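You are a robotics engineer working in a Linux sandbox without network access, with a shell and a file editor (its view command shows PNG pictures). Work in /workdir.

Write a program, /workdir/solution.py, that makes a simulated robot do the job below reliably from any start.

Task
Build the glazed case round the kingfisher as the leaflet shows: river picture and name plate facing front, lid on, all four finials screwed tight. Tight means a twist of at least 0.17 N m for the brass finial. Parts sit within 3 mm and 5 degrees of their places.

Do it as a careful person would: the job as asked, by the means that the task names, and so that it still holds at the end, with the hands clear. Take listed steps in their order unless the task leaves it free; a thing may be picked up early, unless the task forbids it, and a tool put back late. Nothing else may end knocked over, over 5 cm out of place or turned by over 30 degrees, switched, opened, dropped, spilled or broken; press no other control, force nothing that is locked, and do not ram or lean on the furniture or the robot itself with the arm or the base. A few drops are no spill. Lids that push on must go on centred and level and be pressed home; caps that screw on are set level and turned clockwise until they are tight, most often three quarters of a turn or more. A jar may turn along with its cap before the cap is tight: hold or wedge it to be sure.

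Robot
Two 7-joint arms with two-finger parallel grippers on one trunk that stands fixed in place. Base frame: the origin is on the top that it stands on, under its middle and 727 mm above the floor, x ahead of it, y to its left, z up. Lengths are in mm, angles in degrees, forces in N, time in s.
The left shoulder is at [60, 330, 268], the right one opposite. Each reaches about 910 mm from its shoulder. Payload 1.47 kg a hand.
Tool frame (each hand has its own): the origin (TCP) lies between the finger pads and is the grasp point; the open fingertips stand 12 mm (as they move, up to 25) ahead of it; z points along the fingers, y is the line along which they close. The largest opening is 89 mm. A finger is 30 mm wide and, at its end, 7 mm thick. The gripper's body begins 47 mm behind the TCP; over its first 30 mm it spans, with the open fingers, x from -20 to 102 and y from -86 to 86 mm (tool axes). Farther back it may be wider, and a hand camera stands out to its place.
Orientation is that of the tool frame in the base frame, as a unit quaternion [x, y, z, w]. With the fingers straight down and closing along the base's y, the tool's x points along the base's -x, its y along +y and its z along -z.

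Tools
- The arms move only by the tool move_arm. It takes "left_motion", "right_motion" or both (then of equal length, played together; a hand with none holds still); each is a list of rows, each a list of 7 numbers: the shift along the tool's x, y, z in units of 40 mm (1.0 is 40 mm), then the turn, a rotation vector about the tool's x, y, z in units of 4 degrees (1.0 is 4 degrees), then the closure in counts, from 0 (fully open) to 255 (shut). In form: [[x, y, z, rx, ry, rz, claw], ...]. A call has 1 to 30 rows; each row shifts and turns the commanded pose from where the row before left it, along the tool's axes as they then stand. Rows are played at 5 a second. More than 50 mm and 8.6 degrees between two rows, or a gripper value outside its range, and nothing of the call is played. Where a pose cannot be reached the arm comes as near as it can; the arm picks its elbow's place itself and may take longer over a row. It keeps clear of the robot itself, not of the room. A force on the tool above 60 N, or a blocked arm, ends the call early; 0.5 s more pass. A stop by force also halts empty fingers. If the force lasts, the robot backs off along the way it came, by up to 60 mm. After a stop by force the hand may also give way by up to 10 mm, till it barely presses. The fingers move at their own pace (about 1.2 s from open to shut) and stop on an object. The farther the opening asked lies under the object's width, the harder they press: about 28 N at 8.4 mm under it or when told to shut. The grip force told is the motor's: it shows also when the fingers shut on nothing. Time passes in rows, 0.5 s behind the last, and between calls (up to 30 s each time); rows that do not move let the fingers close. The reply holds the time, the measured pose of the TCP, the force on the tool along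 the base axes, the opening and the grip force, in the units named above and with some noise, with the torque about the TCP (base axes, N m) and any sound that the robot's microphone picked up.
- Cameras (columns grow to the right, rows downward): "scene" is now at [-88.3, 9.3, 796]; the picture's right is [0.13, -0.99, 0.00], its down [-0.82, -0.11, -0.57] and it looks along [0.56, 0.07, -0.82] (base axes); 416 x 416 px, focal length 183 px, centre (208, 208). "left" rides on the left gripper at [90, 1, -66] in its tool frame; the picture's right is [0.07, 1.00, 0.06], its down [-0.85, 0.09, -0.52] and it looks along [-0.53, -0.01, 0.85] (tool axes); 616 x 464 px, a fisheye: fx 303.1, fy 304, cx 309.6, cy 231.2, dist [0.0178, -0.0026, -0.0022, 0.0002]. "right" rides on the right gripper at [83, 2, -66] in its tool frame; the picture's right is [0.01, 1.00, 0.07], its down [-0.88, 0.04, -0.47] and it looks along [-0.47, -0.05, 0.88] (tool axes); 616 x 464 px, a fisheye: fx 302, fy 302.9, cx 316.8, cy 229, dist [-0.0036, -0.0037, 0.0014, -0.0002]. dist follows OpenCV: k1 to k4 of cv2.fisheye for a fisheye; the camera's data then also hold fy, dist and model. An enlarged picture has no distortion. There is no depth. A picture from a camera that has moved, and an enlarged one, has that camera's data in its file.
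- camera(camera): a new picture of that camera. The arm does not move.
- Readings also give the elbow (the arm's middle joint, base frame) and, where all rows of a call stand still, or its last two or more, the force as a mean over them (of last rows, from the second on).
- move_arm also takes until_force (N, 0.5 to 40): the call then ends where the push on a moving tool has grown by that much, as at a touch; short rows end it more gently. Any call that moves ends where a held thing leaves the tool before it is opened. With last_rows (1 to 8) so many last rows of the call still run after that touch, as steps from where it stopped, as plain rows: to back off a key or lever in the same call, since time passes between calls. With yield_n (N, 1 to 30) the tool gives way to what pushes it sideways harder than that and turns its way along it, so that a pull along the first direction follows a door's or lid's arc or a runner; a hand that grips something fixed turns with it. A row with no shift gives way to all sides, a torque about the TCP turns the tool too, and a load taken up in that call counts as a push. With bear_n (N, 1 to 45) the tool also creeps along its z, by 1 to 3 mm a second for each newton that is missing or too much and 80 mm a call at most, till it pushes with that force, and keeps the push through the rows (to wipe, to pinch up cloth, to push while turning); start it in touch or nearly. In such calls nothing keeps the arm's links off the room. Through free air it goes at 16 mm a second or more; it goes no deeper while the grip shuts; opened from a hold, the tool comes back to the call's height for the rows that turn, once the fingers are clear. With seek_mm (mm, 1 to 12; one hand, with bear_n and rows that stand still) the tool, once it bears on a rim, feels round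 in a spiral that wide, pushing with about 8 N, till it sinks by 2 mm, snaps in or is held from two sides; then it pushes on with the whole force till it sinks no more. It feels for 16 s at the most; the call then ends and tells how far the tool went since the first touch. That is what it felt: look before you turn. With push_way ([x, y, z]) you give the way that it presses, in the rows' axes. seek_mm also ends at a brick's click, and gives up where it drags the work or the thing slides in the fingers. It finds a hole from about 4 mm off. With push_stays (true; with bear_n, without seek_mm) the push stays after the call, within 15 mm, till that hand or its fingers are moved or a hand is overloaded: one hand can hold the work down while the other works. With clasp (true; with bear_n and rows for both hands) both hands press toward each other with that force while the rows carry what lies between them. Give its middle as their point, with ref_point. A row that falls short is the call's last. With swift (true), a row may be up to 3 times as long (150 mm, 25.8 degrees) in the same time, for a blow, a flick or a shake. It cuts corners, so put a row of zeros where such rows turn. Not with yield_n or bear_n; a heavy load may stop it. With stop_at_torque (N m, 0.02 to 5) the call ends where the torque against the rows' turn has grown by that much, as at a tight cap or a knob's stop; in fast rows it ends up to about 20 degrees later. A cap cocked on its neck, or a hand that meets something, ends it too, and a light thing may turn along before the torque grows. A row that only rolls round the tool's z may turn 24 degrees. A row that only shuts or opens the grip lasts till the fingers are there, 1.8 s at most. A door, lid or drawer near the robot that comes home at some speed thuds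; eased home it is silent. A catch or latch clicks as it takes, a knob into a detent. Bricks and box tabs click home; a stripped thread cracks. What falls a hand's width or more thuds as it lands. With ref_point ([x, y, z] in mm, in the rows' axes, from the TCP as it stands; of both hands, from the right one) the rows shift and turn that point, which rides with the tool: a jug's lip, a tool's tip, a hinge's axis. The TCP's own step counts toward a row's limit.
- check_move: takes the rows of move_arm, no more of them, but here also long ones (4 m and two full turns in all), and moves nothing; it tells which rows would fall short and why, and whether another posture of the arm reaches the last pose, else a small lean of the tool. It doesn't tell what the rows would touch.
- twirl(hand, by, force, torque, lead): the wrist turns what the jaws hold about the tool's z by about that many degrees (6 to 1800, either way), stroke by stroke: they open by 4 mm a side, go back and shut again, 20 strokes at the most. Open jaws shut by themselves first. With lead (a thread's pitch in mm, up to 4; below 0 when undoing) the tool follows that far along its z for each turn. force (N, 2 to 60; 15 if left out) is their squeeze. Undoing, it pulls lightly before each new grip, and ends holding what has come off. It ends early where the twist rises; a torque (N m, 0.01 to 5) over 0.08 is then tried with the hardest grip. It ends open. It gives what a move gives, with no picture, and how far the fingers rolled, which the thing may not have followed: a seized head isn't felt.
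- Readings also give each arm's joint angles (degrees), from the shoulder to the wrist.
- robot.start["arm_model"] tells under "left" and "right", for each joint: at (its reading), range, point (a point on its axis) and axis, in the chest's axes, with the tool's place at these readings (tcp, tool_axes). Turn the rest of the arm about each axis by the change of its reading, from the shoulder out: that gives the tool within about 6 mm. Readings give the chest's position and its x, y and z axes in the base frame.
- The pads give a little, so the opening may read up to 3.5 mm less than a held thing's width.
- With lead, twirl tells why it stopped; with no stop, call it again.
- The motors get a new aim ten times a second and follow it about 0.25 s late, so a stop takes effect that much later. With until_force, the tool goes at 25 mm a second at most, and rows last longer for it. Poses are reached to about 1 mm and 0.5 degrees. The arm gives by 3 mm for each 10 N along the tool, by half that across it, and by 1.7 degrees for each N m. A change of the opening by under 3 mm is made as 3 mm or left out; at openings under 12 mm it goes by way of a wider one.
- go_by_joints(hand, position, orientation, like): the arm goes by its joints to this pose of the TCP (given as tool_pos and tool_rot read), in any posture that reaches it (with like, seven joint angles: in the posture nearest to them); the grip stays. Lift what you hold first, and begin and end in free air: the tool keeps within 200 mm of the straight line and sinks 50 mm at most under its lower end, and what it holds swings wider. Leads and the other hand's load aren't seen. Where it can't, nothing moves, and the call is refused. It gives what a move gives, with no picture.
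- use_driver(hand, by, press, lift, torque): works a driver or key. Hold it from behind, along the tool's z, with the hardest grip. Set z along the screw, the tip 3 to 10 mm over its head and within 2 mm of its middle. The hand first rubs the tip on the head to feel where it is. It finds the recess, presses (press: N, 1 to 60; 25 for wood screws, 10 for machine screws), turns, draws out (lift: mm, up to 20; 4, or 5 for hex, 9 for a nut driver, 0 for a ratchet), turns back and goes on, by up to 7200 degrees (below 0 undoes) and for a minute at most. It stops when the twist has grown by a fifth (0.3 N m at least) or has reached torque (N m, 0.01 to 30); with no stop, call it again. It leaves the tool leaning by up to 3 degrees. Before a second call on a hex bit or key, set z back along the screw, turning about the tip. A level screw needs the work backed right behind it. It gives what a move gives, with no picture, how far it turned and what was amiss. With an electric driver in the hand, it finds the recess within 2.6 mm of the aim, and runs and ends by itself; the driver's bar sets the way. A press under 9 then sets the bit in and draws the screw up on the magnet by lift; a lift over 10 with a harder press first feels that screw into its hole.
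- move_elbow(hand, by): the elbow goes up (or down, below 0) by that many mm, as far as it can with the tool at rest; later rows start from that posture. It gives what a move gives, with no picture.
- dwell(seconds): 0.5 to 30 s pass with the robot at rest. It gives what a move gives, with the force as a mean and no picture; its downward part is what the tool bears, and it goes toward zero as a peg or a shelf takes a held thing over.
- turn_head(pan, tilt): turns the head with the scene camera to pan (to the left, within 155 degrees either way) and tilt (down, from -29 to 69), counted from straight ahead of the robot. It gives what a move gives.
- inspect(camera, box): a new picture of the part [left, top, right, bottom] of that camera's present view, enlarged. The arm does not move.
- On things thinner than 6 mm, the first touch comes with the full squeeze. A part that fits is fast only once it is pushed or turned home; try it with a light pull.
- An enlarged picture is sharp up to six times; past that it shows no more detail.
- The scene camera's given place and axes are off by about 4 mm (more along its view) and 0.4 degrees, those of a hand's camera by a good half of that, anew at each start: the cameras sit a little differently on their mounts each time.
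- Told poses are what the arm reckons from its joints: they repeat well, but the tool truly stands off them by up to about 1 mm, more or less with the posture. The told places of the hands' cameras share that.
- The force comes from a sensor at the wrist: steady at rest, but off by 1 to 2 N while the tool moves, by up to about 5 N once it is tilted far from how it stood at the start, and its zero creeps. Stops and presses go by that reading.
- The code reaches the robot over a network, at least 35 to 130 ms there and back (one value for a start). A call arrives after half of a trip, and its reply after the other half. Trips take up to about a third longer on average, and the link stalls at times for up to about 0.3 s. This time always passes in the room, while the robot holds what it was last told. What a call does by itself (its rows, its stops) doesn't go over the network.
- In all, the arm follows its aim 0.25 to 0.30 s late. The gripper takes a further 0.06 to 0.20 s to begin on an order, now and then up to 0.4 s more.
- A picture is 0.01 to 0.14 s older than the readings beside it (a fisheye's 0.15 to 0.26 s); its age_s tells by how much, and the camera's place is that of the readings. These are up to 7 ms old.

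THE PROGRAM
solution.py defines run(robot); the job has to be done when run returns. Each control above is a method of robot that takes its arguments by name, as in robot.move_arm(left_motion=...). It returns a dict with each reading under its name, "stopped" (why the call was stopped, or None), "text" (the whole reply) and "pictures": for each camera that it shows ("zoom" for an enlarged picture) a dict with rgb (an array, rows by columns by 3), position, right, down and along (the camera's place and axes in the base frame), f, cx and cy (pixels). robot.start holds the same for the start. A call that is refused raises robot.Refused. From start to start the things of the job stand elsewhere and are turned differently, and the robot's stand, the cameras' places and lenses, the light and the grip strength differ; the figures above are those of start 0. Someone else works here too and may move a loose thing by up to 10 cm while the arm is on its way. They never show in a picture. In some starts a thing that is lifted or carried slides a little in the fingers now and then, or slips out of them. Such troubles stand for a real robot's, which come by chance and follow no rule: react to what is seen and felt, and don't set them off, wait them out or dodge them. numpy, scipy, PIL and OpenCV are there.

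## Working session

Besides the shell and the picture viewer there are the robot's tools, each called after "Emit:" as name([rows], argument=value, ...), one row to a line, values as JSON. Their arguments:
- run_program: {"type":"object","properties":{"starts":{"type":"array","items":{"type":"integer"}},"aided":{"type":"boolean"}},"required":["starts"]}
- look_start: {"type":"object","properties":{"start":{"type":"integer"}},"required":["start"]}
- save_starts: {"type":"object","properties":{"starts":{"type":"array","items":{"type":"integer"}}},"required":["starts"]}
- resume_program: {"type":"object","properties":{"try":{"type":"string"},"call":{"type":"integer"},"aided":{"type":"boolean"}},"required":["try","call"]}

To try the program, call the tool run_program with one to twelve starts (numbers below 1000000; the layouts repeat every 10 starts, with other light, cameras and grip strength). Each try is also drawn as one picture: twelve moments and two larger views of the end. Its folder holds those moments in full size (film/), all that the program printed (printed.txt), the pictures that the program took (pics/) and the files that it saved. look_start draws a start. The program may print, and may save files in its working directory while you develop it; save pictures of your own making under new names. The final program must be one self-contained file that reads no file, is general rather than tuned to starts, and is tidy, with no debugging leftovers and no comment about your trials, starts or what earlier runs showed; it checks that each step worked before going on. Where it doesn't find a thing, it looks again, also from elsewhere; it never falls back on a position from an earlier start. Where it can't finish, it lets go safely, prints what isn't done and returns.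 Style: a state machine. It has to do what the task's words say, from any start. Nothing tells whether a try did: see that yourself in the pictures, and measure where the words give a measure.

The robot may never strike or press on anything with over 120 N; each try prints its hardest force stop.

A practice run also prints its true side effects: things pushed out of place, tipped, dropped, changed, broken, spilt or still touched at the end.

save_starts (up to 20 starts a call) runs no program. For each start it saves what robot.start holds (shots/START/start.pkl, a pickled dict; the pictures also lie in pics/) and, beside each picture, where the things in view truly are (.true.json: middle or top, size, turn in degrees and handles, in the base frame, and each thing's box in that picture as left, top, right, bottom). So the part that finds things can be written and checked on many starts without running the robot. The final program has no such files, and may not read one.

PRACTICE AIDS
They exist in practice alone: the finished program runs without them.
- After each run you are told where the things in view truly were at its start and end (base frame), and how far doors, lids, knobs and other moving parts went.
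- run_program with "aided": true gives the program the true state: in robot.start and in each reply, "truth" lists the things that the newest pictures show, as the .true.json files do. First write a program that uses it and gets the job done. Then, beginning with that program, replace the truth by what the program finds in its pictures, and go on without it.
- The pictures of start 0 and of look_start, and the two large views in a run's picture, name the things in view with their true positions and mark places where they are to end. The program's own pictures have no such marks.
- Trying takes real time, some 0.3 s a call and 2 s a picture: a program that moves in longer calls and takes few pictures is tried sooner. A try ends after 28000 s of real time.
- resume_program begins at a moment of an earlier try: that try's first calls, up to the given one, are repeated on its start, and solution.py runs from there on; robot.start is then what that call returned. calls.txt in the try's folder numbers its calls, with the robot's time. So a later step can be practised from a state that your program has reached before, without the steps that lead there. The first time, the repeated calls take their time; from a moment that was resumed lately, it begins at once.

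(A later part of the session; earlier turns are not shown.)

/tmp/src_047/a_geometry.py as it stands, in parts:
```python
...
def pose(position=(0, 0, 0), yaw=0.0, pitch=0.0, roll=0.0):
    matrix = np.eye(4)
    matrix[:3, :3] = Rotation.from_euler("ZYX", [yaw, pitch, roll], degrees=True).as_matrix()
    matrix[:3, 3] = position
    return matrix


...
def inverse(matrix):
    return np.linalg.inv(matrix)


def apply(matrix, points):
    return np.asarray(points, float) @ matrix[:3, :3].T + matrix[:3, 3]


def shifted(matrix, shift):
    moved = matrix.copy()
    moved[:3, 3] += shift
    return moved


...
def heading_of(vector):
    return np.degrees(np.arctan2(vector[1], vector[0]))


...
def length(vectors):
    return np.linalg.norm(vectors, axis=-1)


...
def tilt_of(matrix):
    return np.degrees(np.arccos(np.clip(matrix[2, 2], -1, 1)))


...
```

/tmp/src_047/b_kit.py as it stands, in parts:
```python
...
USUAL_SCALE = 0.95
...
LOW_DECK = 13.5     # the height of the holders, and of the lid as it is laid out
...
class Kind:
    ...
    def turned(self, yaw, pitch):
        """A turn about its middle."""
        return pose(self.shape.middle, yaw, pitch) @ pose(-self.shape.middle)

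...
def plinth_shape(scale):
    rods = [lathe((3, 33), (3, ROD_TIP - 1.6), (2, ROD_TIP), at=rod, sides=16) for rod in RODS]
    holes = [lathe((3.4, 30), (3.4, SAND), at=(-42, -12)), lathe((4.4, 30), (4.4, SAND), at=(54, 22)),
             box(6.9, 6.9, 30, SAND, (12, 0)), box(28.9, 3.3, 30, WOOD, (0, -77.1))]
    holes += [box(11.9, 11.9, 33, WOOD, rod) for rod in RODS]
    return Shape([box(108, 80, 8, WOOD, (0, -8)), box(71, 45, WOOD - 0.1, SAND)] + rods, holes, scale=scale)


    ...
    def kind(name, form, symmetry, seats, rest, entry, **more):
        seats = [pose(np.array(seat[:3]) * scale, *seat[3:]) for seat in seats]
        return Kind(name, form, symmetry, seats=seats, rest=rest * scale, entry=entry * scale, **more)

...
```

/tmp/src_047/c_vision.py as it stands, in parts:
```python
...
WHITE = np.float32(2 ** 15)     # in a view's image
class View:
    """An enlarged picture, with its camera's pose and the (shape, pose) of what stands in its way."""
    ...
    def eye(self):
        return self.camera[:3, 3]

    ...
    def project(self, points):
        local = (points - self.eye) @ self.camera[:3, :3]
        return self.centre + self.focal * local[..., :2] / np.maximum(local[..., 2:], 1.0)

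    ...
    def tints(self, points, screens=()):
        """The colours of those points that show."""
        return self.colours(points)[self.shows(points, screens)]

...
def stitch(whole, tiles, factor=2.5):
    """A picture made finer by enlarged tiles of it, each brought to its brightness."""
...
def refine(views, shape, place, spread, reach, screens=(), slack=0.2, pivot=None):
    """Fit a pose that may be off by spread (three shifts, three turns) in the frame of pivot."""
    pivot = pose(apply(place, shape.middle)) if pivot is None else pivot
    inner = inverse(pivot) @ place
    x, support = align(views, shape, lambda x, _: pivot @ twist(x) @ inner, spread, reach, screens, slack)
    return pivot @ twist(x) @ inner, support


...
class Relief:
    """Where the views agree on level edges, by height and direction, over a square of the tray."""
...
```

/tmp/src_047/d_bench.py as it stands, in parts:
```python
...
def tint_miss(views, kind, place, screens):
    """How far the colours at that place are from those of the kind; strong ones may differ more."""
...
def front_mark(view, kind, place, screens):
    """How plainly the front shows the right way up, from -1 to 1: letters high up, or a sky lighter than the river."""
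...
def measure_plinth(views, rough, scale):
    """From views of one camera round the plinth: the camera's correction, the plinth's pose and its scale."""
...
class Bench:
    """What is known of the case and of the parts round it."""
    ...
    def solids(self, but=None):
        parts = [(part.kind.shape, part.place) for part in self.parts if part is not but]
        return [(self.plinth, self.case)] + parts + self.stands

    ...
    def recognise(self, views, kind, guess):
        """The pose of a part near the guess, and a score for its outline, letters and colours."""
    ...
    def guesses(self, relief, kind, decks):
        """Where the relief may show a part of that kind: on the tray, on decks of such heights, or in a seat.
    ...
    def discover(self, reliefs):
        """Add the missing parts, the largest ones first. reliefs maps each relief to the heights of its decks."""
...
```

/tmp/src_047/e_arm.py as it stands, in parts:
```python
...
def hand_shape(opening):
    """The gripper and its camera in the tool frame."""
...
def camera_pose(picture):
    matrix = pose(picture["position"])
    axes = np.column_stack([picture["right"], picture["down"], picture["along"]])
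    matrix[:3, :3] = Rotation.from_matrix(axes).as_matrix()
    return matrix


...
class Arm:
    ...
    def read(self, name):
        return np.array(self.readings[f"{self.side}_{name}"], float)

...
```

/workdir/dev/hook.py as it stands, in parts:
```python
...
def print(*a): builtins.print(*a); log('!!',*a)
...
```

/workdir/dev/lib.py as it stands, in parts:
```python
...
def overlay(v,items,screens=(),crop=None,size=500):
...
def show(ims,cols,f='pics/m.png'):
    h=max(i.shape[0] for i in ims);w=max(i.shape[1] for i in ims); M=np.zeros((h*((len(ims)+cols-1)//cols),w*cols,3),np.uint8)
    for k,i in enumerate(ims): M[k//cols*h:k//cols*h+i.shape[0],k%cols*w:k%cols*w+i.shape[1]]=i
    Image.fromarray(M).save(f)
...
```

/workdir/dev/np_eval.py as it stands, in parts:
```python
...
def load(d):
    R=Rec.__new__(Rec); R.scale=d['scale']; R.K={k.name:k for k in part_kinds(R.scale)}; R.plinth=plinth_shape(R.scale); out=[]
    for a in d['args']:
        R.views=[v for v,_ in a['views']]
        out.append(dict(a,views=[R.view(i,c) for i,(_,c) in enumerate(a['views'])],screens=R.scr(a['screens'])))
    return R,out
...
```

```bash
cd /workdir && cat > dev/pics.py <<'E'
exec(open('dev/lib.py').read())
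import json
class Pics:
    """views of a run of the final build, from its saved pictures"""
    def __init__(self,name):
        self.dir=d=glob.glob(f'runs/{name}*')[0]
        self.calls=[(int(l.split()[0]),l.split()[3]) for l in open(d+'/calls.txt')]
        ins=[c for c,n in self.calls if n=='inspect']
        fs=sorted(glob.glob(d+'/pics/*_zoom.png'),key=lambda f:int(os.path.basename(f).split('_')[0]))
        self.files=dict(zip(ins,fs)); print(name,len(ins),len(fs))
        self.groups=[]
        for c in ins:
            if self.groups and self.groups[-1][-1]==c-1: self.groups[-1].append(c)
            else: self.groups.append([c])
        self.cal={s:dict(bias=np.zeros(3),corr=np.eye(4),grey=np.zeros(2)) for s in('left','right')}
        self.mount={'left':self.mk([90,1,-66],[.07,1,.06],[-.85,.09,-.52],[-.53,-.01,.85]),'right':self.mk([83,2,-66],[.01,1,.07],[-.88,.04,-.47],[-.47,-.05,.88])}
    def mk(self,*a): return camera_pose(dict(zip(('position','right','down','along'),a)))
    def pic(self,c):
        f=self.files[c]; return dict(json.load(open(f[:-3]+'json')),rgb=np.array(Image.open(f).convert('RGB')))
    def view(self,c,side,fine=False,width=89):
        p=self.pic(c)
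        if fine: p=stitch(p,[self.pic(c+k) for k in range(1,10)])
        a=self.cal[side]; C=shifted(camera_pose(p),a['bias'])
        return View(p,C@a['corr'],[(hand_shape(width),C@inverse(self.mount[side]))],a['grey'],side)
    def bench(self,xy,yaw):
        f=self.dir+'/cal.pkl'
        if not os.path.exists(f):
            rough=pose((*xy,0),yaw); scale=USUAL_SCALE; res=[]; G=[g[0] for g in self.groups[1:15]]
            for side,cs in(('left',G[:7]),('right',G[7:])):
                shape=plinth_shape(scale); views=[self.view(c,side) for c in cs]; r=measure_plinth(views,rough,scale); a=self.cal[side]
                a['corr'],rough,scale=r
                beside = np.array(list(itertools.product((-145, -130, 130, 145), range(-60, 100, 10), [0])))
                a['grey']=np.median(np.vstack([v.tints(apply(rough, beside * scale), [(shape, rough)]) for v in views]),axis=0); res.append((rough[:3,3],rough[:3,0],scale))
            position, axis, scale = (np.mean(values, axis=0) for values in zip(*res))
            for s,r in zip(('left','right'),res): self.cal[s]['bias']=position-r[0]
            pickle.dump((self.cal,pose(position,heading_of(axis)),scale),open(f,'wb'))
        self.cal,case,scale=pickle.load(open(f,'rb'))
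        return Bench(case,scale)
    @property
    def fines(self): return [g[0] for g in self.groups if len(g)==10]
def crop(v,point,half,size=400):
    im=np.clip(v.image/WHITE*255,0,255).astype(np.uint8); c=v.project(np.array(point,float)); r=half*v.focal/length(point-v.eye); k=size/2/r
    return cv2.warpAffine(im,np.c_[k*np.eye(2),size/2-k*c],(size,size),flags=cv2.INTER_CUBIC)
def desc(B,P): Q=inverse(B.case)@P; return '%s yaw %.0f tilt %.0f'%(Q[:3,3].round(1),heading_of(Q[:,0]),tilt_of(Q))
E
cat > /tmp/a.py <<'E'
exec(open('dev/pics.py').read())
R=Pics('048_start175'); B=R.bench((436,48),46); print(B.case,B.scale,R.fines)
F=R.fines; K=B.kinds[0]
V0=[R.view(c,'right',True) for c in F[4:8]]; V1=[R.view(c,'right',True,1) for c in F[12:16]]
p=np.array([248,-235,20.])
ims=[crop(v,p,70,300) for v in V0+V1]+[cv2.resize(R.pic(c)['rgb'],(300,300)) for c in (151,154,320,323,336,338,339,354)]
show(ims,4)
E
python /tmp/a.py
```

```text
048_start175 413 413
[[  0.7   -0.72   0.   431.47]
 [  0.72   0.7    0.    53.06]
 [  0.     0.     1.     5.06]
 [  0.     0.     0.     1.  ]] 0.9291126156957068 [52, 64, 76, 88, 101, 113, 125, 137, 172, 184, 196, 208, 221, 233, 245, 257, 270, 282, 294, 306]
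```

View /workdir/pics/m.png

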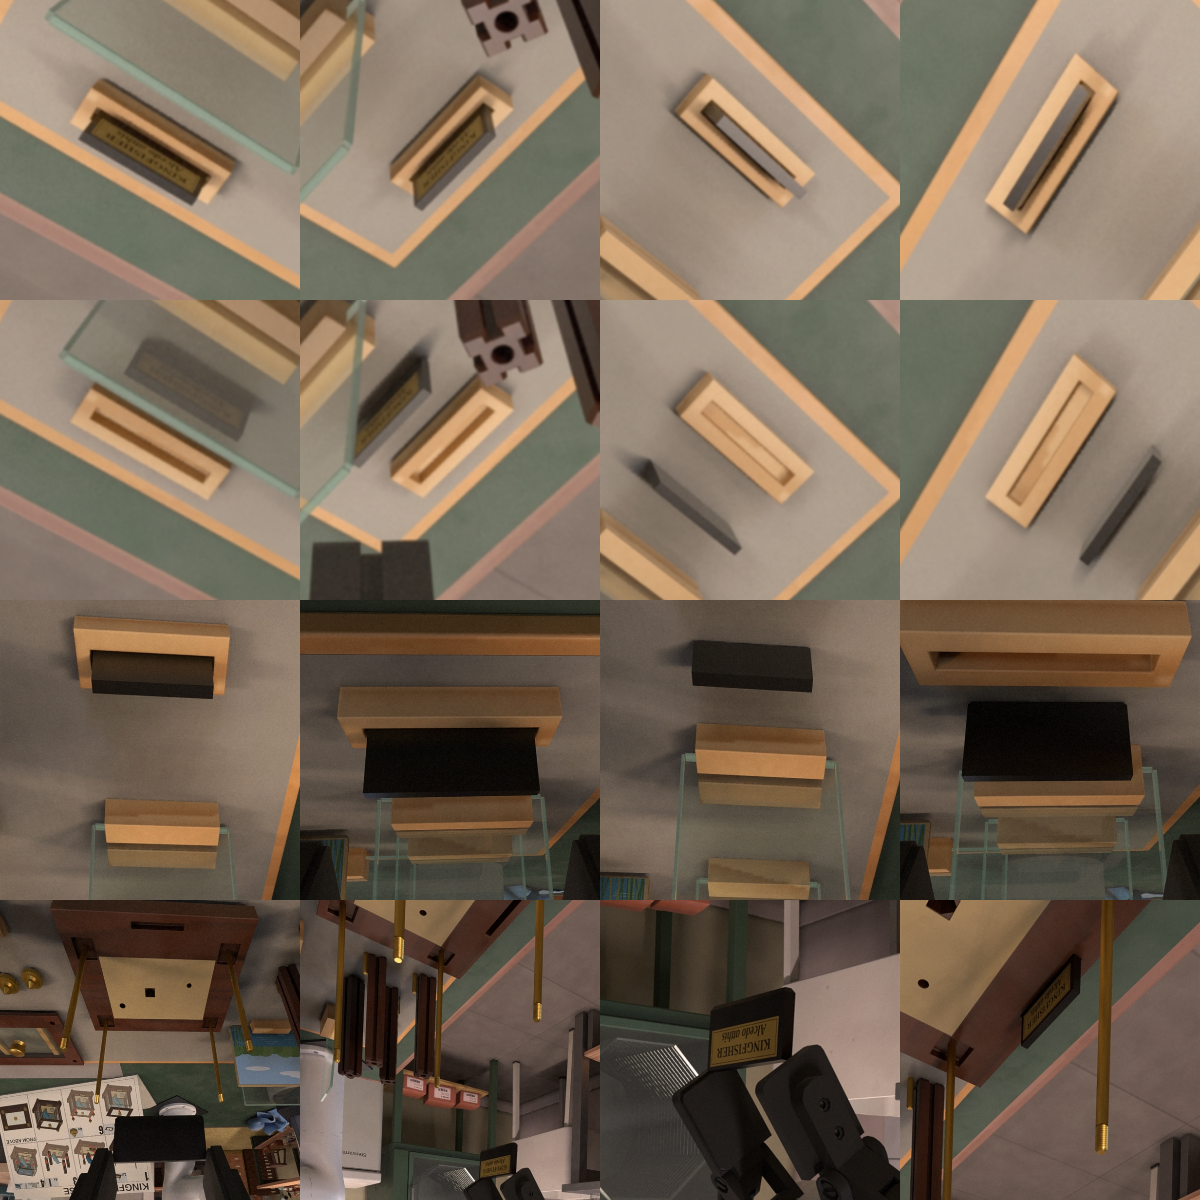

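```bash
cd /workdir && cat > /tmp/a.py <<'E'
exec(open('dev/pics.py').read())
R=Pics('048_start175'); B=R.bench((436,48),46)
F=R.fines; K=B.kinds[0]
V0=[R.view(c,'right',True) for c in F[4:8]]; V1=[R.view(c,'right',True,1) for c in F[12:16]]
B.discover({Relief(V0,B.trays[2],220):()})
for p in B.parts: print(p.kind.name,desc(B,p.place))
B.parts=[p for p in B.parts if p.kind is not K]
rel=Relief(V1,B.trays[2],220)
fits=[B.recognise(V1,K,g) for g in B.guesses(rel,K,(0,LOW_DECK))]
for P,s in sorted(fits,key=lambda f:-f[1])[:4]:
    print(desc(B,P),round(s,2))
    for t in itertools.product((0,180),repeat=2):
        W=P@K.turned(*t); print('   ',t,np.round([front_mark(v,K,W,B.solids()) for v in V1],2),round(tint_miss(V1,K,W,B.solids()),3))
P=max(fits,key=lambda f:f[1])[0]
show([overlay(v,[(K.shape,P)],B.solids(),True,300) for v in V1],4)
E
python /tmp/a.py
```

```text
048_start175 413 413
backdrop [-195.2   83.6    3.8] yaw 0 tilt 3
wide pane [-232.5  152.3    4.1] yaw -0 tilt 4
narrow pane [-339.5   83.6    4.1] yaw 0 tilt 3
narrow pane [-339.1    9.1    4.3] yaw 0 tilt 3
pillar [-232.3    4.6   -0.5] yaw 63 tilt 0
pillar [-175.4  -10.4   -0.3] yaw 16 tilt 0
pillar [-172.6  -72.    -0.2] yaw 7 tilt 0
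pillar [-223.4  -42.3   -0.4] yaw 22 tilt 0
name plate [-334.6  -69.7    3.9] yaw 180 tilt 1
[-334.9  -34.6    5.5] yaw 1 tilt 1 0.63
    (0, 0) [0. 0. 0. 0.] 0.047
    (0, 180) [0. 0. 0. 0.] 0.127
    (180, 0) [-0.51 -0.39  0.    0.  ] 0.035
    (180, 180) [-0.51 -0.37  0.    0.  ] 0.075
[-341.5  -95.1    7.9] yaw -180 tilt 92 0.46
    (0, 0) [0. 0. 0. 0.] 0.0
    (0, 180) [0. 0. 0. 0.] 0.084
    (180, 0) [0. 0. 0. 0.] 0.0
    (180, 180) [-0.84 -0.78 -0.89 -0.99] 0.0
[-335.5    5.2   35.1] yaw -180 tilt 157 0.45
    (0, 0) [0. 0. 0. 0.] 0.0
    (0, 180) [ 0.    0.   -0.57 -0.55] 0.159
    (180, 0) [0. 0. 0. 0.] 0.11
    (180, 180) [0. 0. 0. 0.] 0.142
[-335.1  -27.8   -0.7] yaw 0 tilt 23 0.4
    (0, 0) [0. 0. 0. 0.] 0.055
    (0, 180) [0. 0. 0. 0.] 0.066
    (180, 0) [-0.78 -0.66  0.   -0.29] 0.027
    (180, 180) [-0.78 -0.66  0.   -0.29] 0.0
```

View /workdir/pics/m.png

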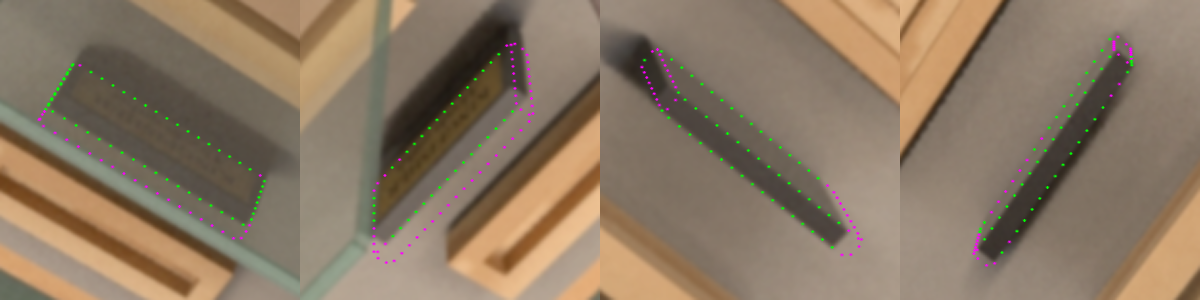

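```bash
cd /workdir && cat > /tmp/a.py <<'E'
exec(open('dev/pics.py').read())
R=Pics('048_start178'); B=R.bench((466,7),48); F=R.fines; print(B.scale,F[:60])
p=np.array([325,-40,90.]); print(apply(inverse(B.case),p))
ims=[crop(R.view(c,'right',True),p,80,300) for c in F[12:20]+F[36:44]]
show(ims,4)
E
python /tmp/a.py
```

```text
048_start178 2297 2297
0.9221689964442668 [53, 65, 77, 89, 102, 114, 126, 138, 337, 349, 361, 373, 386, 398, 410, 422, 435, 447, 459, 471, 607, 619, 631, 643, 656, 668, 680, 692, 705, 717, 729, 741, 754, 766, 778, 790, 803, 815, 827, 839, 852, 864, 876, 888, 901, 913, 925, 937, 950, 962, 974, 986, 999, 1011, 1023, 1035, 1048, 1060, 1072, 1084]
[-129.47   64.4    87.64]
```

View /workdir/pics/m.png

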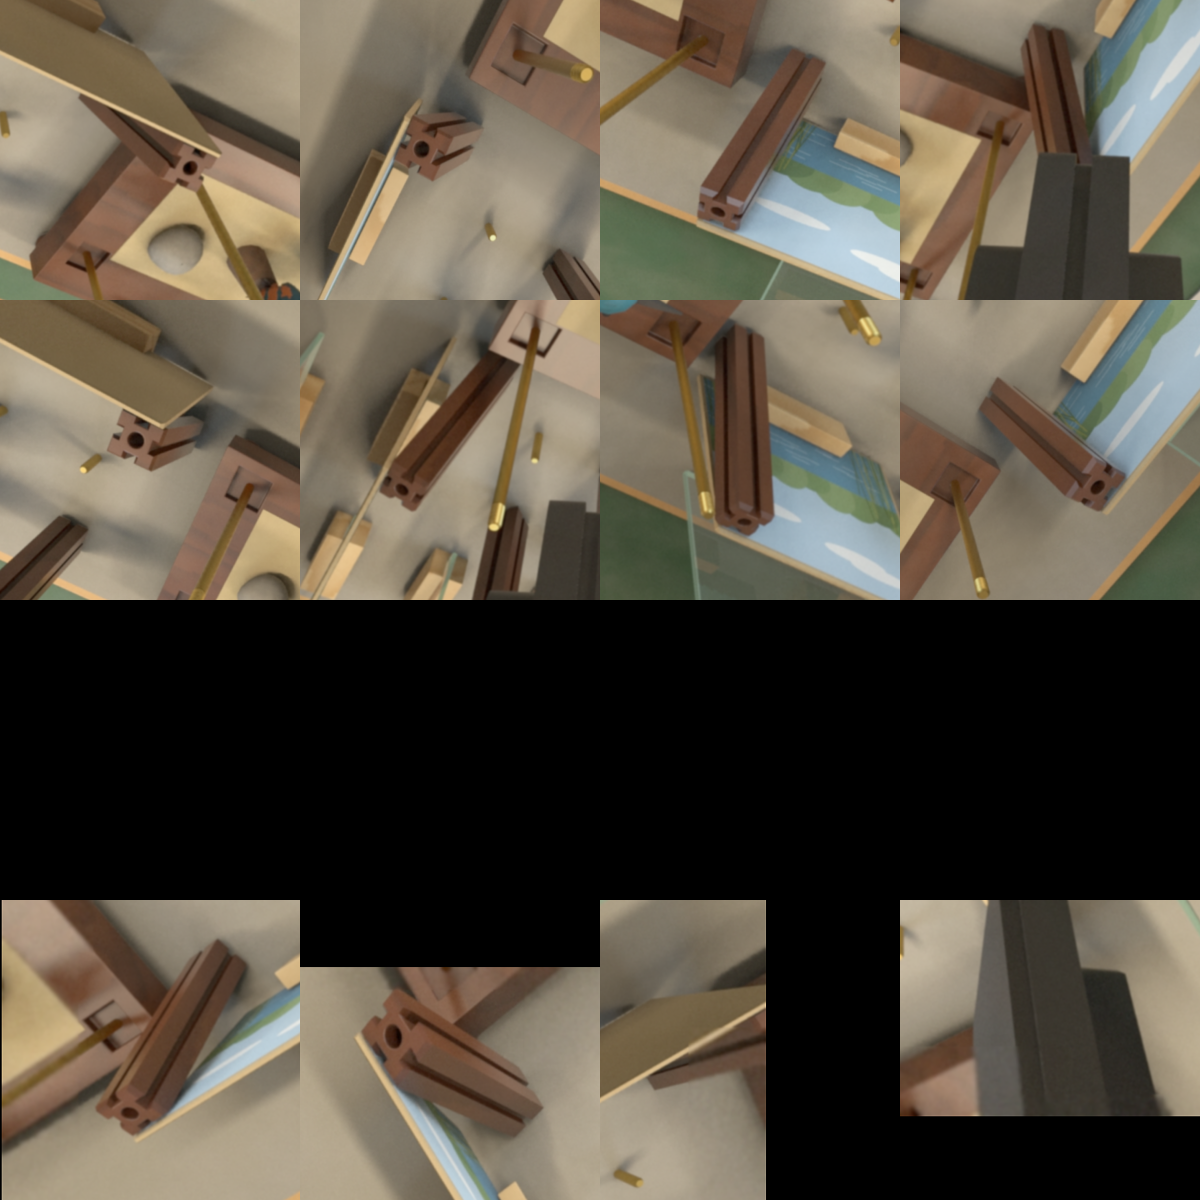

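```bash
cd /workdir && cat > dev/seq.sh <<'E'
awk '{print $1,$2,$4}' runs/$1/calls.txt | awk -v a=$2 -v b=$3 '$1>=a&&$1<=b' | grep -v dwell | awk '{if($3==p){n++}else{if(p)printf "%s:%s%s ",s,substr(p,1,2),(n>1?"x" n:""); s=$1;t=$2;p=$3;n=1}}END{print s":"p}'
E
bash dev/seq.sh 048_start181 148 700; echo; bash dev/seq.sh 048_start179 700 1000
cat > /tmp/a.py <<'E'
exec(open('dev/pics.py').read())
R=Pics('048_start181'); B=R.bench((451,-5),37); F=R.fines; print(B.scale,F[:60])
cs=[c for g in R.groups if len(g)<10 and g[0]>185 for c in g]; print(cs)
def im(c):
    i=cv2.resize(R.pic(c)['rgb'],(250,250),interpolation=cv2.INTER_AREA); cv2.putText(i,str(c),(4,16),0,.5,(255,255,0)); return i
show([im(c) for c in cs[:30]],6)
E
python /tmp/a.py
```

```text
148:go 149:mo 150:go 152:in 153:mo 155:in 156:mox12 168:gox4 173:inx3 177:mo 179:inx3 182:mox6 189:inx3 192:go 193:mo 194:go 196:in 197:mo 199:in 200:mox11 211:gox2 214:inx10 224:go 226:inx10 236:go 238:inx10 248:go 250:inx10 260:gox2 263:inx10 273:go 275:inx10 285:go 287:inx10 297:go 299:inx10 309:gox2 312:inx10 322:go 324:inx10 334:go 336:inx10 346:go 348:inx10 358:go 359:mo 360:go 362:in 363:mo 365:in 366:mox10 376:gox2 379:inx10 389:go 391:inx10 401:go 403:inx10 413:go 415:inx10 425:gox2 428:inx10 438:go 440:inx10 450:go 452:inx10 462:go 464:inx10 474:gox2 477:inx10 487:go 489:inx10 499:go 501:inx10 511:go 513:inx10 523:go 524:mo 525:go 527:in 528:mo 530:in 531:mox6 537:gox2 540:inx3 544:gox2 547:inx3 551:mo 553:inx3 556:mox38 594:gox2 597:inx3 601:gox2 604:inx3 608:gox2 611:inx3 615:gox2 618:inx3 622:gox2 625:inx3 629:mo 631:inx3 634:mox40 674:go 675:mo 676:go 677:mox4 681:go_by_joints

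700:mox4 704:gox2 707:inx3 711:mo 713:inx3 716:mox9 725:tw 726:mox2 728:tw 729:mox2 731:tw 732:mox2 734:tw 735:mox2 737:tw 738:mox2 740:tw 741:mox2 743:tw 744:mox2 746:tw 747:mox2 749:tw 750:mox2 752:tw 753:mox2 755:tw 756:mox2 758:tw 760:inx3 763:mox3 767:inx3 770:gox2 773:in 774:mo 776:in 777:mox9 786:gox2 789:inx3 793:mo 795:inx3 798:mox5 803:tw 804:mox2 806:tw 807:mox2 809:tw 810:mox2 812:tw 813:mox2 815:tw 816:mox2 818:tw 819:mox2 821:tw 822:mox2 824:tw 825:mox2 827:tw 828:mox2 830:tw 831:mox2 833:tw 834:mox2 836:tw 837:mox3 841:inx3 844:gox2 847:in 848:mo 850:in 851:mox9 860:gox3 864:inx3 868:mo 870:inx3 873:mox10 883:tw 884:mox2 886:tw 887:mox2 889:tw 890:mox2 892:tw 893:mox2 895:tw 896:mox2 898:tw 899:mox2 901:tw 902:mox2 904:tw 905:mox2 907:tw 908:mox2 910:tw 911:mox2 913:tw 914:mox2 916:tw 917:mox2 919:tw 921:inx3 924:mox2 926:gox4 931:inx10 941:go 943:inx10 953:go 955:inx10 965:go 967:inx10 977:gox2 980:inx10 990:go 992:inspect
048_start181 379 379
0.9554788368445344 [53, 65, 77, 89, 102, 114, 126, 138, 214, 226, 238, 250, 263, 275, 287, 299, 312, 324, 336, 348, 379, 391, 403, 415, 428, 440, 452, 464, 477, 489, 501, 513]
[189, 190, 191, 196, 199, 362, 365, 527, 530, 540, 542, 543, 547, 549, 550, 553, 554, 555, 597, 599, 600, 604, 606, 607, 611, 613, 614, 618, 620, 621, 625, 627, 628, 631, 632, 633]
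```

View /workdir/pics/m.png

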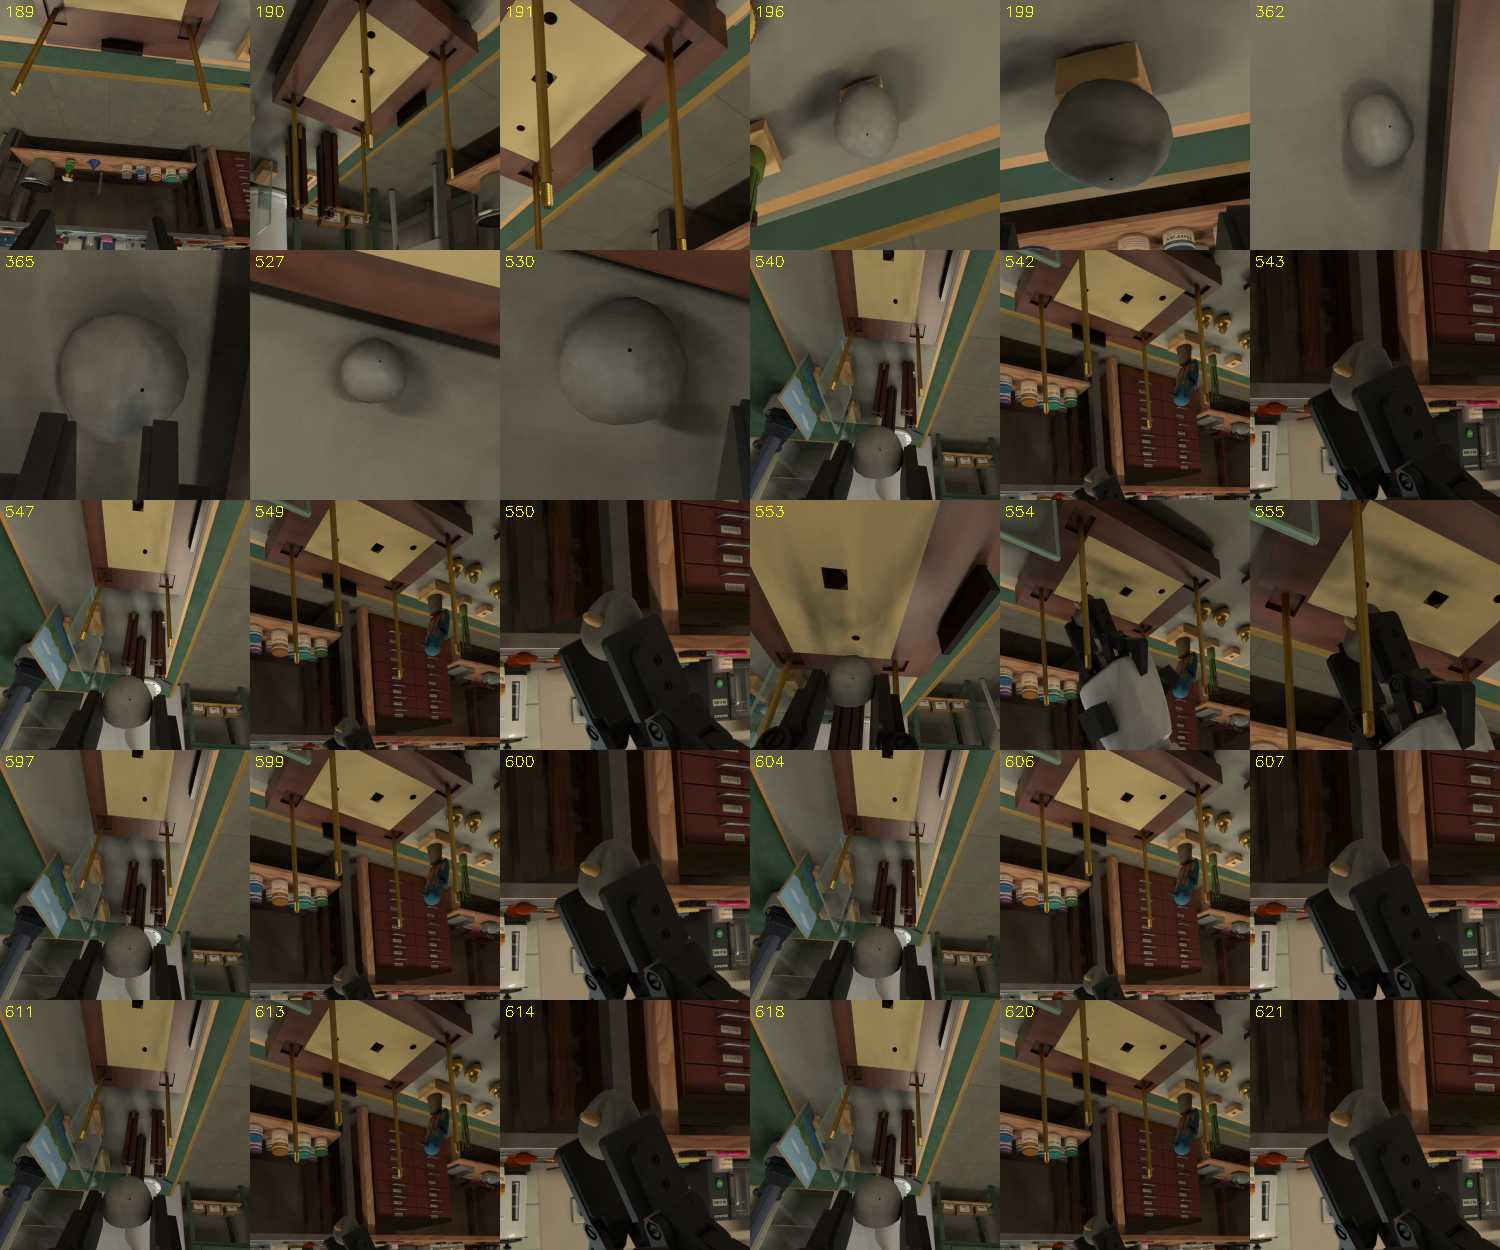

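```bash
cd /workdir && cat > /tmp/a.py <<'E'
exec(open('dev/pics.py').read())
R=Pics('048_start179'); B=R.bench((538,124),76); F=R.fines; print(B.scale,F[:30])
cs=[c for g in R.groups if len(g)<10 and g[0]>690 for c in g]; print(cs)
def im(c):
    i=cv2.resize(R.pic(c)['rgb'],(330,330),interpolation=cv2.INTER_AREA); cv2.putText(i,str(c),(4,16),0,.5,(255,255,0)); return i
show([im(c) for c in (760,761,762,843,864,865,866,872,921,922,923,931)],4)
for c in cs: print(c,R.pic(c)['position'],end='; ')
E
python /tmp/a.py; sed -n 883,926p runs/048_start179/calls.txt | tr '\n' ';'; ls -d runs/*/log.txt | while read f; do n=$(grep -c ' twir ' $f); [ $n -gt 0 ] && echo $f $n; done | tail -30
```

```text
048_start179 1234 1234
0.9291929844983304 [53, 65, 77, 89, 102, 114, 126, 138, 931, 943, 955, 967, 980, 992, 1004, 1016, 1029, 1041, 1053, 1065, 1078, 1090, 1102, 1114, 1127, 1139, 1151, 1163, 1176, 1188]
[691, 707, 709, 710, 713, 714, 715, 760, 761, 762, 767, 768, 769, 773, 776, 789, 791, 792, 795, 796, 797, 841, 842, 843, 847, 850, 864, 866, 867, 870, 871, 872, 921, 922, 923]
883 1591.3 s twirl;884 1592.1 s move_arm;885 1598.0 s move_arm;886 1606.5 s twirl;887 1607.3 s move_arm;888 1613.4 s move_arm;889 1621.9 s twirl;890 1622.8 s move_arm;891 1628.8 s move_arm;892 1637.1 s twirl;893 1638.0 s move_arm;894 1644.0 s move_arm;895 1652.7 s twirl;896 1653.6 s move_arm;897 1659.6 s move_arm;898 1668.2 s twirl;899 1669.0 s move_arm;900 1675.1 s move_arm;901 1683.3 s twirl;902 1684.1 s move_arm;903 1690.2 s move_arm;904 1698.4 s twirl;905 1699.2 s move_arm;906 1705.3 s move_arm;907 1713.8 s twirl;908 1714.6 s move_arm;909 1720.7 s move_arm;910 1729.2 s twirl;911 1730.1 s move_arm;912 1736.1 s move_arm;913 1744.6 s twirl;914 1745.5 s move_arm;915 1751.6 s move_arm;916 1760.1 s twirl;917 1761.0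 s move_arm;918 1767.0 s move_arm;919 1782.7 s twirl;920 1784.0 s dwell;921 1784.1 s inspect;922 1784.3 s inspect;923 1784.4 s inspect;924 1792.1 s move_arm;925 1793.7 s move_arm;926 1796.2 s go_by_joints;runs/029_start106/log.txt 24
runs/029_start107/log.txt 12
runs/029_start109/log.txt 12
runs/029_start119/log.txt 12
runs/029_start120/log.txt 12
runs/029_start121/log.txt 12
runs/038_start122/log.txt 12
runs/038_start123/log.txt 12
runs/038_start126/log.txt 12
runs/038_start127/log.txt 12
runs/038_start128/log.txt 12
runs/038_start129/log.txt 12
runs/038_start130/log.txt 12
runs/039_start131/log.txt 12
runs/039_start132/log.txt 12
runs/039_start133/log.txt 21
runs/039_start135/log.txt 16
runs/039_start136/log.txt 13
runs/039_start137/log.txt 12
runs/039_start138/log.txt 12
runs/039_start139/log.txt 12
runs/043_start140/log.txt 12
runs/043_start141/log.txt 12
runs/043_start142/log.txt 12
runs/043_start143/log.txt 12
runs/043_start145/log.txt 16
runs/043_start146/log.txt 12
runs/043_start147/log.txt 12
runs/043_start149/log.txt 8
runs/044_start149/log.txt 15Traceback (most recent call last):
  File "/tmp/a.py", line 6, in <module>
    show([im(c) for c in (760,761,762,843,864,865,866,872,921,922,923,931)],4)
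          ~~^^^
  File "/tmp/a.py", line 5, in im
    i=cv2.resize(R.pic(c)['rgb'],(330,330),interpolation=cv2.INTER_AREA); cv2.putText(i,str(c),(4,16),0,.5,(255,255,0)); return i
                 ~~~~~^^^
  File "<string>", line 19, in pic
KeyError: 865
```

View /workdir/pics/m.png

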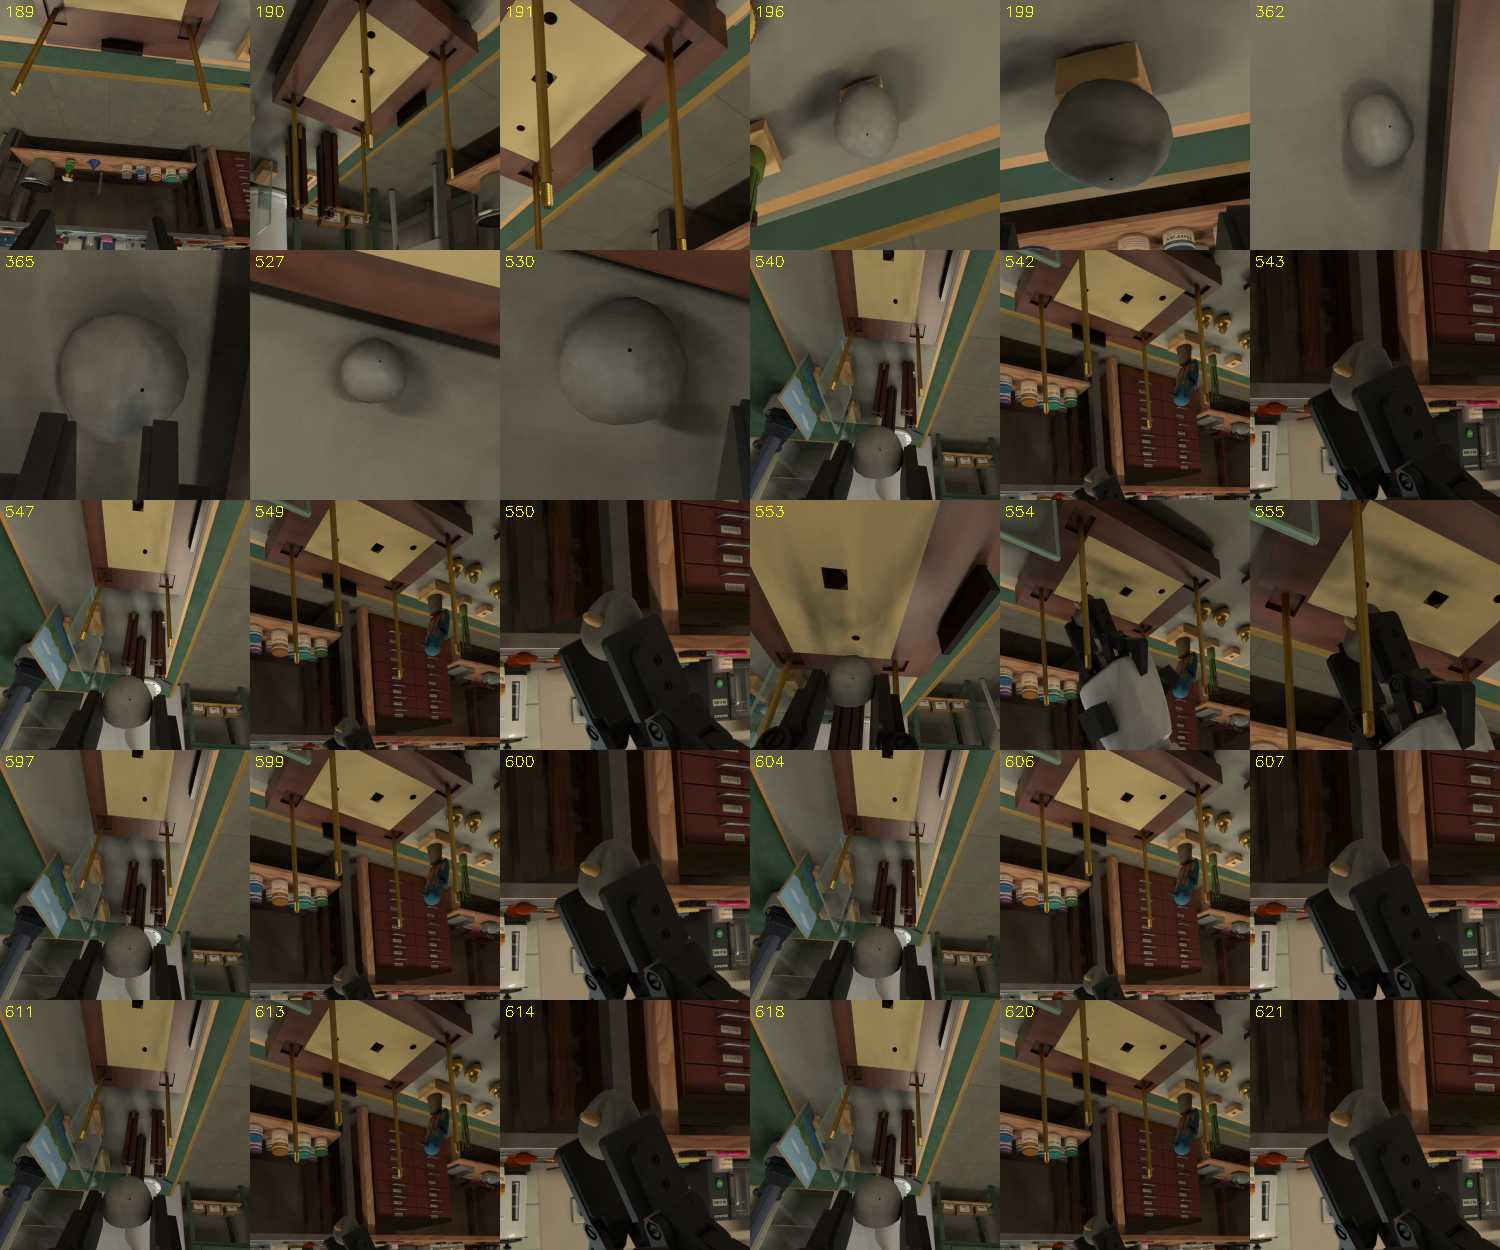

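```bash
cd /workdir && sed -i 's/(760,761,762,843,864,865,866,872,921,922,923,931)/(713,714,760,761,870,871,921,922)/' /tmp/a.py && python /tmp/a.py | tail -1; grep -h ' twir ' runs/047_start169/log.txt | cut -c1-330 | tail -14; grep -c ' twir ' runs/04[567]*/log.txt | tr '\n' ' '
```

```text
691 [664.2, 519.3, 136.6]; 707 [594.8, 196.1, 357.7]; 709 [136.5, 81.0, 322.6]; 710 [136.6, 81.0, 322.6]; 713 [593.9, 197.3, 291.6]; 714 [136.6, 80.9, 322.6]; 715 [136.6, 80.9, 322.6]; 760 [564.7, 281.5, 261.5]; 761 [136.6, 81.0, 322.6]; 762 [136.6, 81.0, 322.6]; 767 [564.7, 281.3, 357.9]; 768 [136.6, 81.0, 322.6]; 769 [136.6, 81.0, 322.6]; 773 [650.8, 461.8, 356.6]; 776 [649.7, 461.6, 137.1]; 789 [686.0, 176.7, 357.2]; 791 [227.5, 59.9, 322.4]; 792 [227.5, 59.9, 322.4]; 795 [686.0, 176.8, 290.2]; 796 [227.5, 59.9, 322.4]; 797 [227.5, 59.9, 322.4]; 841 [659.3, 259.7, 357.7]; 842 [227.5, 59.9, 322.4]; 843 [227.5, 60.0, 322.4]; 847 [666.9, 351.1, 357.2]; 850 [665.7, 351.2, 137.0]; 864 [638.9, -6.9, 357.6]; 866 [175.4, -27.7, 322.0]; 867 [175.4, -27.7, 322.0]; 870 [640.1, -6.6, 290.7]; 871 [175.4, -27.7, 322.0]; 872 [175.4, -27.7, 322.0]; 921 [600.8, -28.0, 259.7]; 922 [175.4, -27.7, 322.0]; 923 [175.4, -27.7, 322.0]; runs/045_start148/log.txt:0 runs/045_start150/log.txt:0 runs/045_start151/log.txt:0 runs/045_start152/log.txt:0 runs/045_start153/log.txt:0 runs/045_start155/log.txt:0 runs/045_start157/log.txt:0 runs/045_start159/log.txt:0 runs/046_start155/log.txt:0 runs/046_start156/log.txt:0 runs/046_start157/log.txt:0 runs/046_start158/log.txt:0 runs/046_start160/log.txt:0 runs/046_start161/log.txt:0 runs/046_start162/log.txt:0 runs/046_start163/log.txt:0 runs/047_start165/log.txt:0 runs/047_start166/log.txt:0 runs/047_start167/log.txt:0 runs/047_start168/log.txt:0 runs/047_start169/log.txt:0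 runs/047_start170/log.txt:0 runs/047_start171/log.txt:0 runs/047_start172/log.txt:0 
```

View /workdir/pics/m.png

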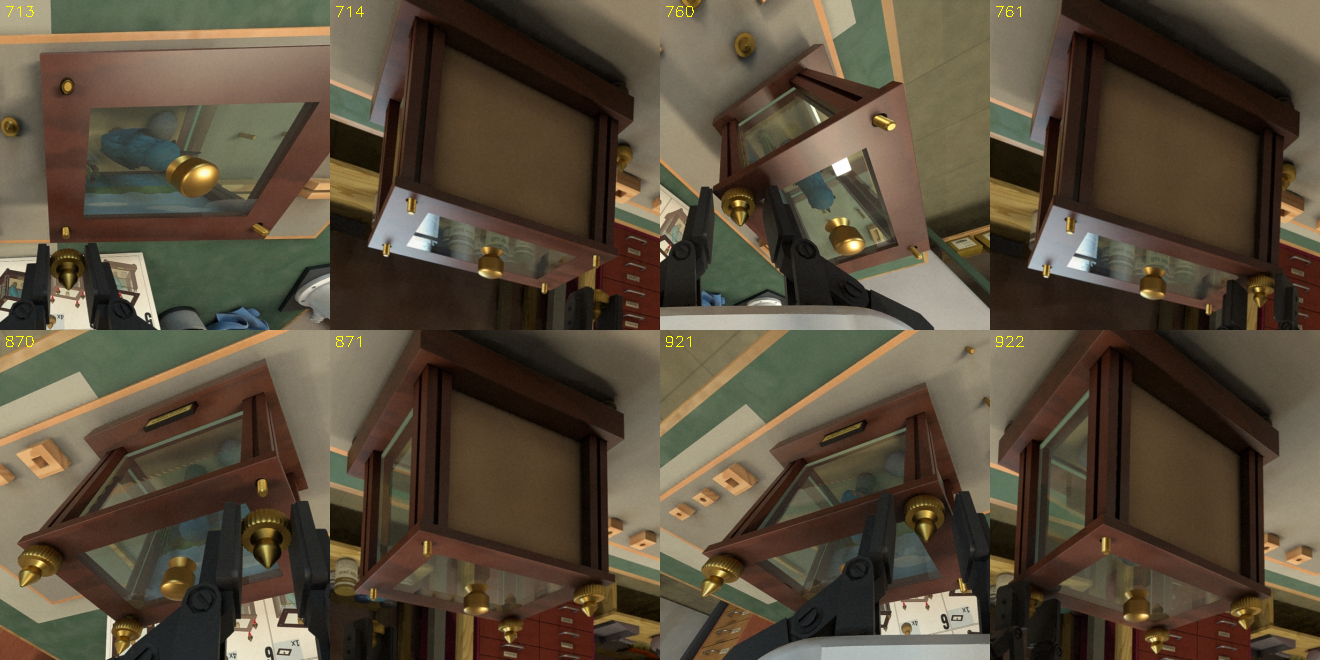

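```bash
cd /workdir && grep -h -A45 '^SCREW' runs/043_start142/log.txt | head -60 | cut -c1-300 | grep -v 'move P' | head -24; grep -h ' twir ' runs/0[234]*/log.txt | sed 's/.*stopped/stopped/' | sed 's/[0-9.]\+/N/g' | cut -c1-220| sort | uniq -c | sort -rn | head
cat > /tmp/a.py <<'E'
exec(open('dev/pics.py').read())
R=Pics('048_start179'); B=R.bench((538,124),76); C0=B.case
built=[(k.shape,s) for k in B.kinds[:-1] for s in k.seats]
case=C0
for g in ((707,709),(760,761),(767,768),(789,791),(841,842),(864,866),(870,871),(921,922)):
    V=[R.view(g[0],'left',width=30),R.view(g[1],'right')]
    if g[0]==921: case=C0@pose((-9,17,0),-8)
    for reach,sp in((10,(8,8,.3,.05,.05,4)),(4,(3,3,.3,.05,.05,1.5))):
        case,q=refine(V,B.plinth,case,sp,reach,[(s,case@p) for s,p in built])
    print(g,(inverse(C0)@case)[:2,3],round(heading_of((inverse(C0)@case)[:,0]),2),round(q,2),'rods',[(apply(inverse(C0)@case,s[:3,3])-s[:3,3])[:2].round(1).tolist() for s in B.kinds[-1].seats])
E
python /tmp/a.py
```

```text
SCREW finial #698 t 907 real 1480
    #702 l twir P [ 80.3  48.7 194. ] F [ 0.   0.3 -0.4] w 36.0  fingers rolled: 720.0
    #704 l twir P [ 79.6  49.1 192.7] F [ 0.5  0.2 -0.6] w 36.0  fingers rolled: 720.0
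    #706 l twir P [ 79.6  48.2 191.7] F [ 0.1  0.3 -0.1] w 36.4  fingers rolled: 623.0 | stopped: the twist at the wrist rose to the torque asked for
RELEASE finial #706 t 1066 real 2007
VERIFY finial #709 t 1069 real 2011
  fit191 plinth v[173, 174, 175] q 0.62 [-0.3  0.3  0.1] [-0.   0.  -0.1]
  fit192 plinth v[173] q 0.81 [ 0.9  0.6 -0.4] [-0.   0.  -0.1]
  fit193 plinth v[174, 175] q 0.66 [ 0.1 -0.   0.1] [-0.  0.  0.]
  fit194 finial v[173, 174, 175] q 0.66 [ 0.2 -0.   0.2] [ 0.1 -0.1 -0. ]
  fit195 finial v[173, 174, 175] q 0.66 [ 0.2 -0.   0.2] [ 0.4 -0.3 -0.1]
CHOOSE  #713 t 1070 real 2014
  plan left finial lean 0 room 14.7 15.3 [ 79.1 -48.4 163.4] 
APPROACH finial #713 t 1070 real 2034
  fit196 finial v[176] q 0.94 [-0.3 -0.3 -0. ] [-0. -0. -0.]
  fit197 finial v[177] q 0.90 [ 0.7 -0.1 -0.1] [0. 0. 0.]
PICK finial #721 t 1102 real 2061
LIFT finial #724 t 1107 real 2067
CARRY finial #729 t 1114 real 2077
ALIGN finial #732 t 1120 real 2087
  fit198 plinth v[178, 179, 180] q 0.57 [ 0.7  0.4 -0. ] [ 0.1  0.  -0.2]
  fit199 plinth v[178] q 0.83 [ 0.1  0.2 -0.6] [0.1 0.  0. ]
  fit200 plinth v[179, 180] q 0.67 [-0.4 -0.5 -0. ] [0.  0.1 0.1]
  fit201 finial v[178, 179, 180] q 0.68 [-1.7  0.3  0.7] [ 0.1 -0.8 -0. ]
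    174 stopped: the twist at the wrist rose to the torque asked for
     10     #N l twir P [ N -N N] F [-N -N  N] w N  fingers rolled: N
     10     #N l twir P [ N  N N] F [-N -N  N] w N  fingers rolled: N
      9     #N l twir P [-N  N N] F [N N N] w N  fingers rolled: N
      9     #N l twir P [ N  N N] F [-N  N  N] w N  fingers rolled: N
      8 stopped: the jaws are shut, and hold nothing
      8     #N l twir P [-N -N N] F [-N -N  N] w N  fingers rolled: N
      8     #N l twir P [-N -N N] F [-N  N  N] w N  fingers rolled: N
      7     #N l twir P [-N -N N] F [N N N] w N  fingers rolled: N
      7     #N l twir P [ N -N N] F [-N  N  N] w N  fingers rolled: N
048_start179 1234 1234
(707, 709) [-0.32  0.93] -0.08 0.66 rods [[-0.3, 1.2], [-0.4, 1.2], [-0.4, 1.4], [-0.3, 1.4]]
(760, 761) [0.51 2.02] 0.82 0.58 rods [[-0.2, 3.4], [1.2, 3.5], [1.2, 1.2], [-0.2, 1.2]]
(767, 768) [0.39 2.49] 0.86 0.59 rods [[-0.3, 3.8], [1.1, 3.8], [1.2, 1.5], [-0.3, 1.5]]
(789, 791) [0.84 2.89] 0.79 0.67 rods [[0.1, 3.8], [1.5, 3.8], [1.5, 1.6], [0.2, 1.6]]
(841, 842) [1.05 3.25] 1.01 0.56 rods [[0.2, 4.4], [1.9, 4.4], [2.0, 1.6], [0.3, 1.6]]
(864, 866) [1.5  3.09] 1.07 0.57 rods [[0.3, 4.2], [2.2, 4.2], [2.2, 1.2], [0.4, 1.2]]
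(870, 871) [1.43 2.97] 1.06 0.61 rods [[0.3, 4.0], [2.0, 4.0], [2.1, 1.1], [0.3, 1.1]]
(921, 922) [-8.34 18.03] -7.84 0.59 rods [[-2.9, 6.6], [-16.1, 7.5], [-14.6, 29.1], [-1.5, 28.2]]
```

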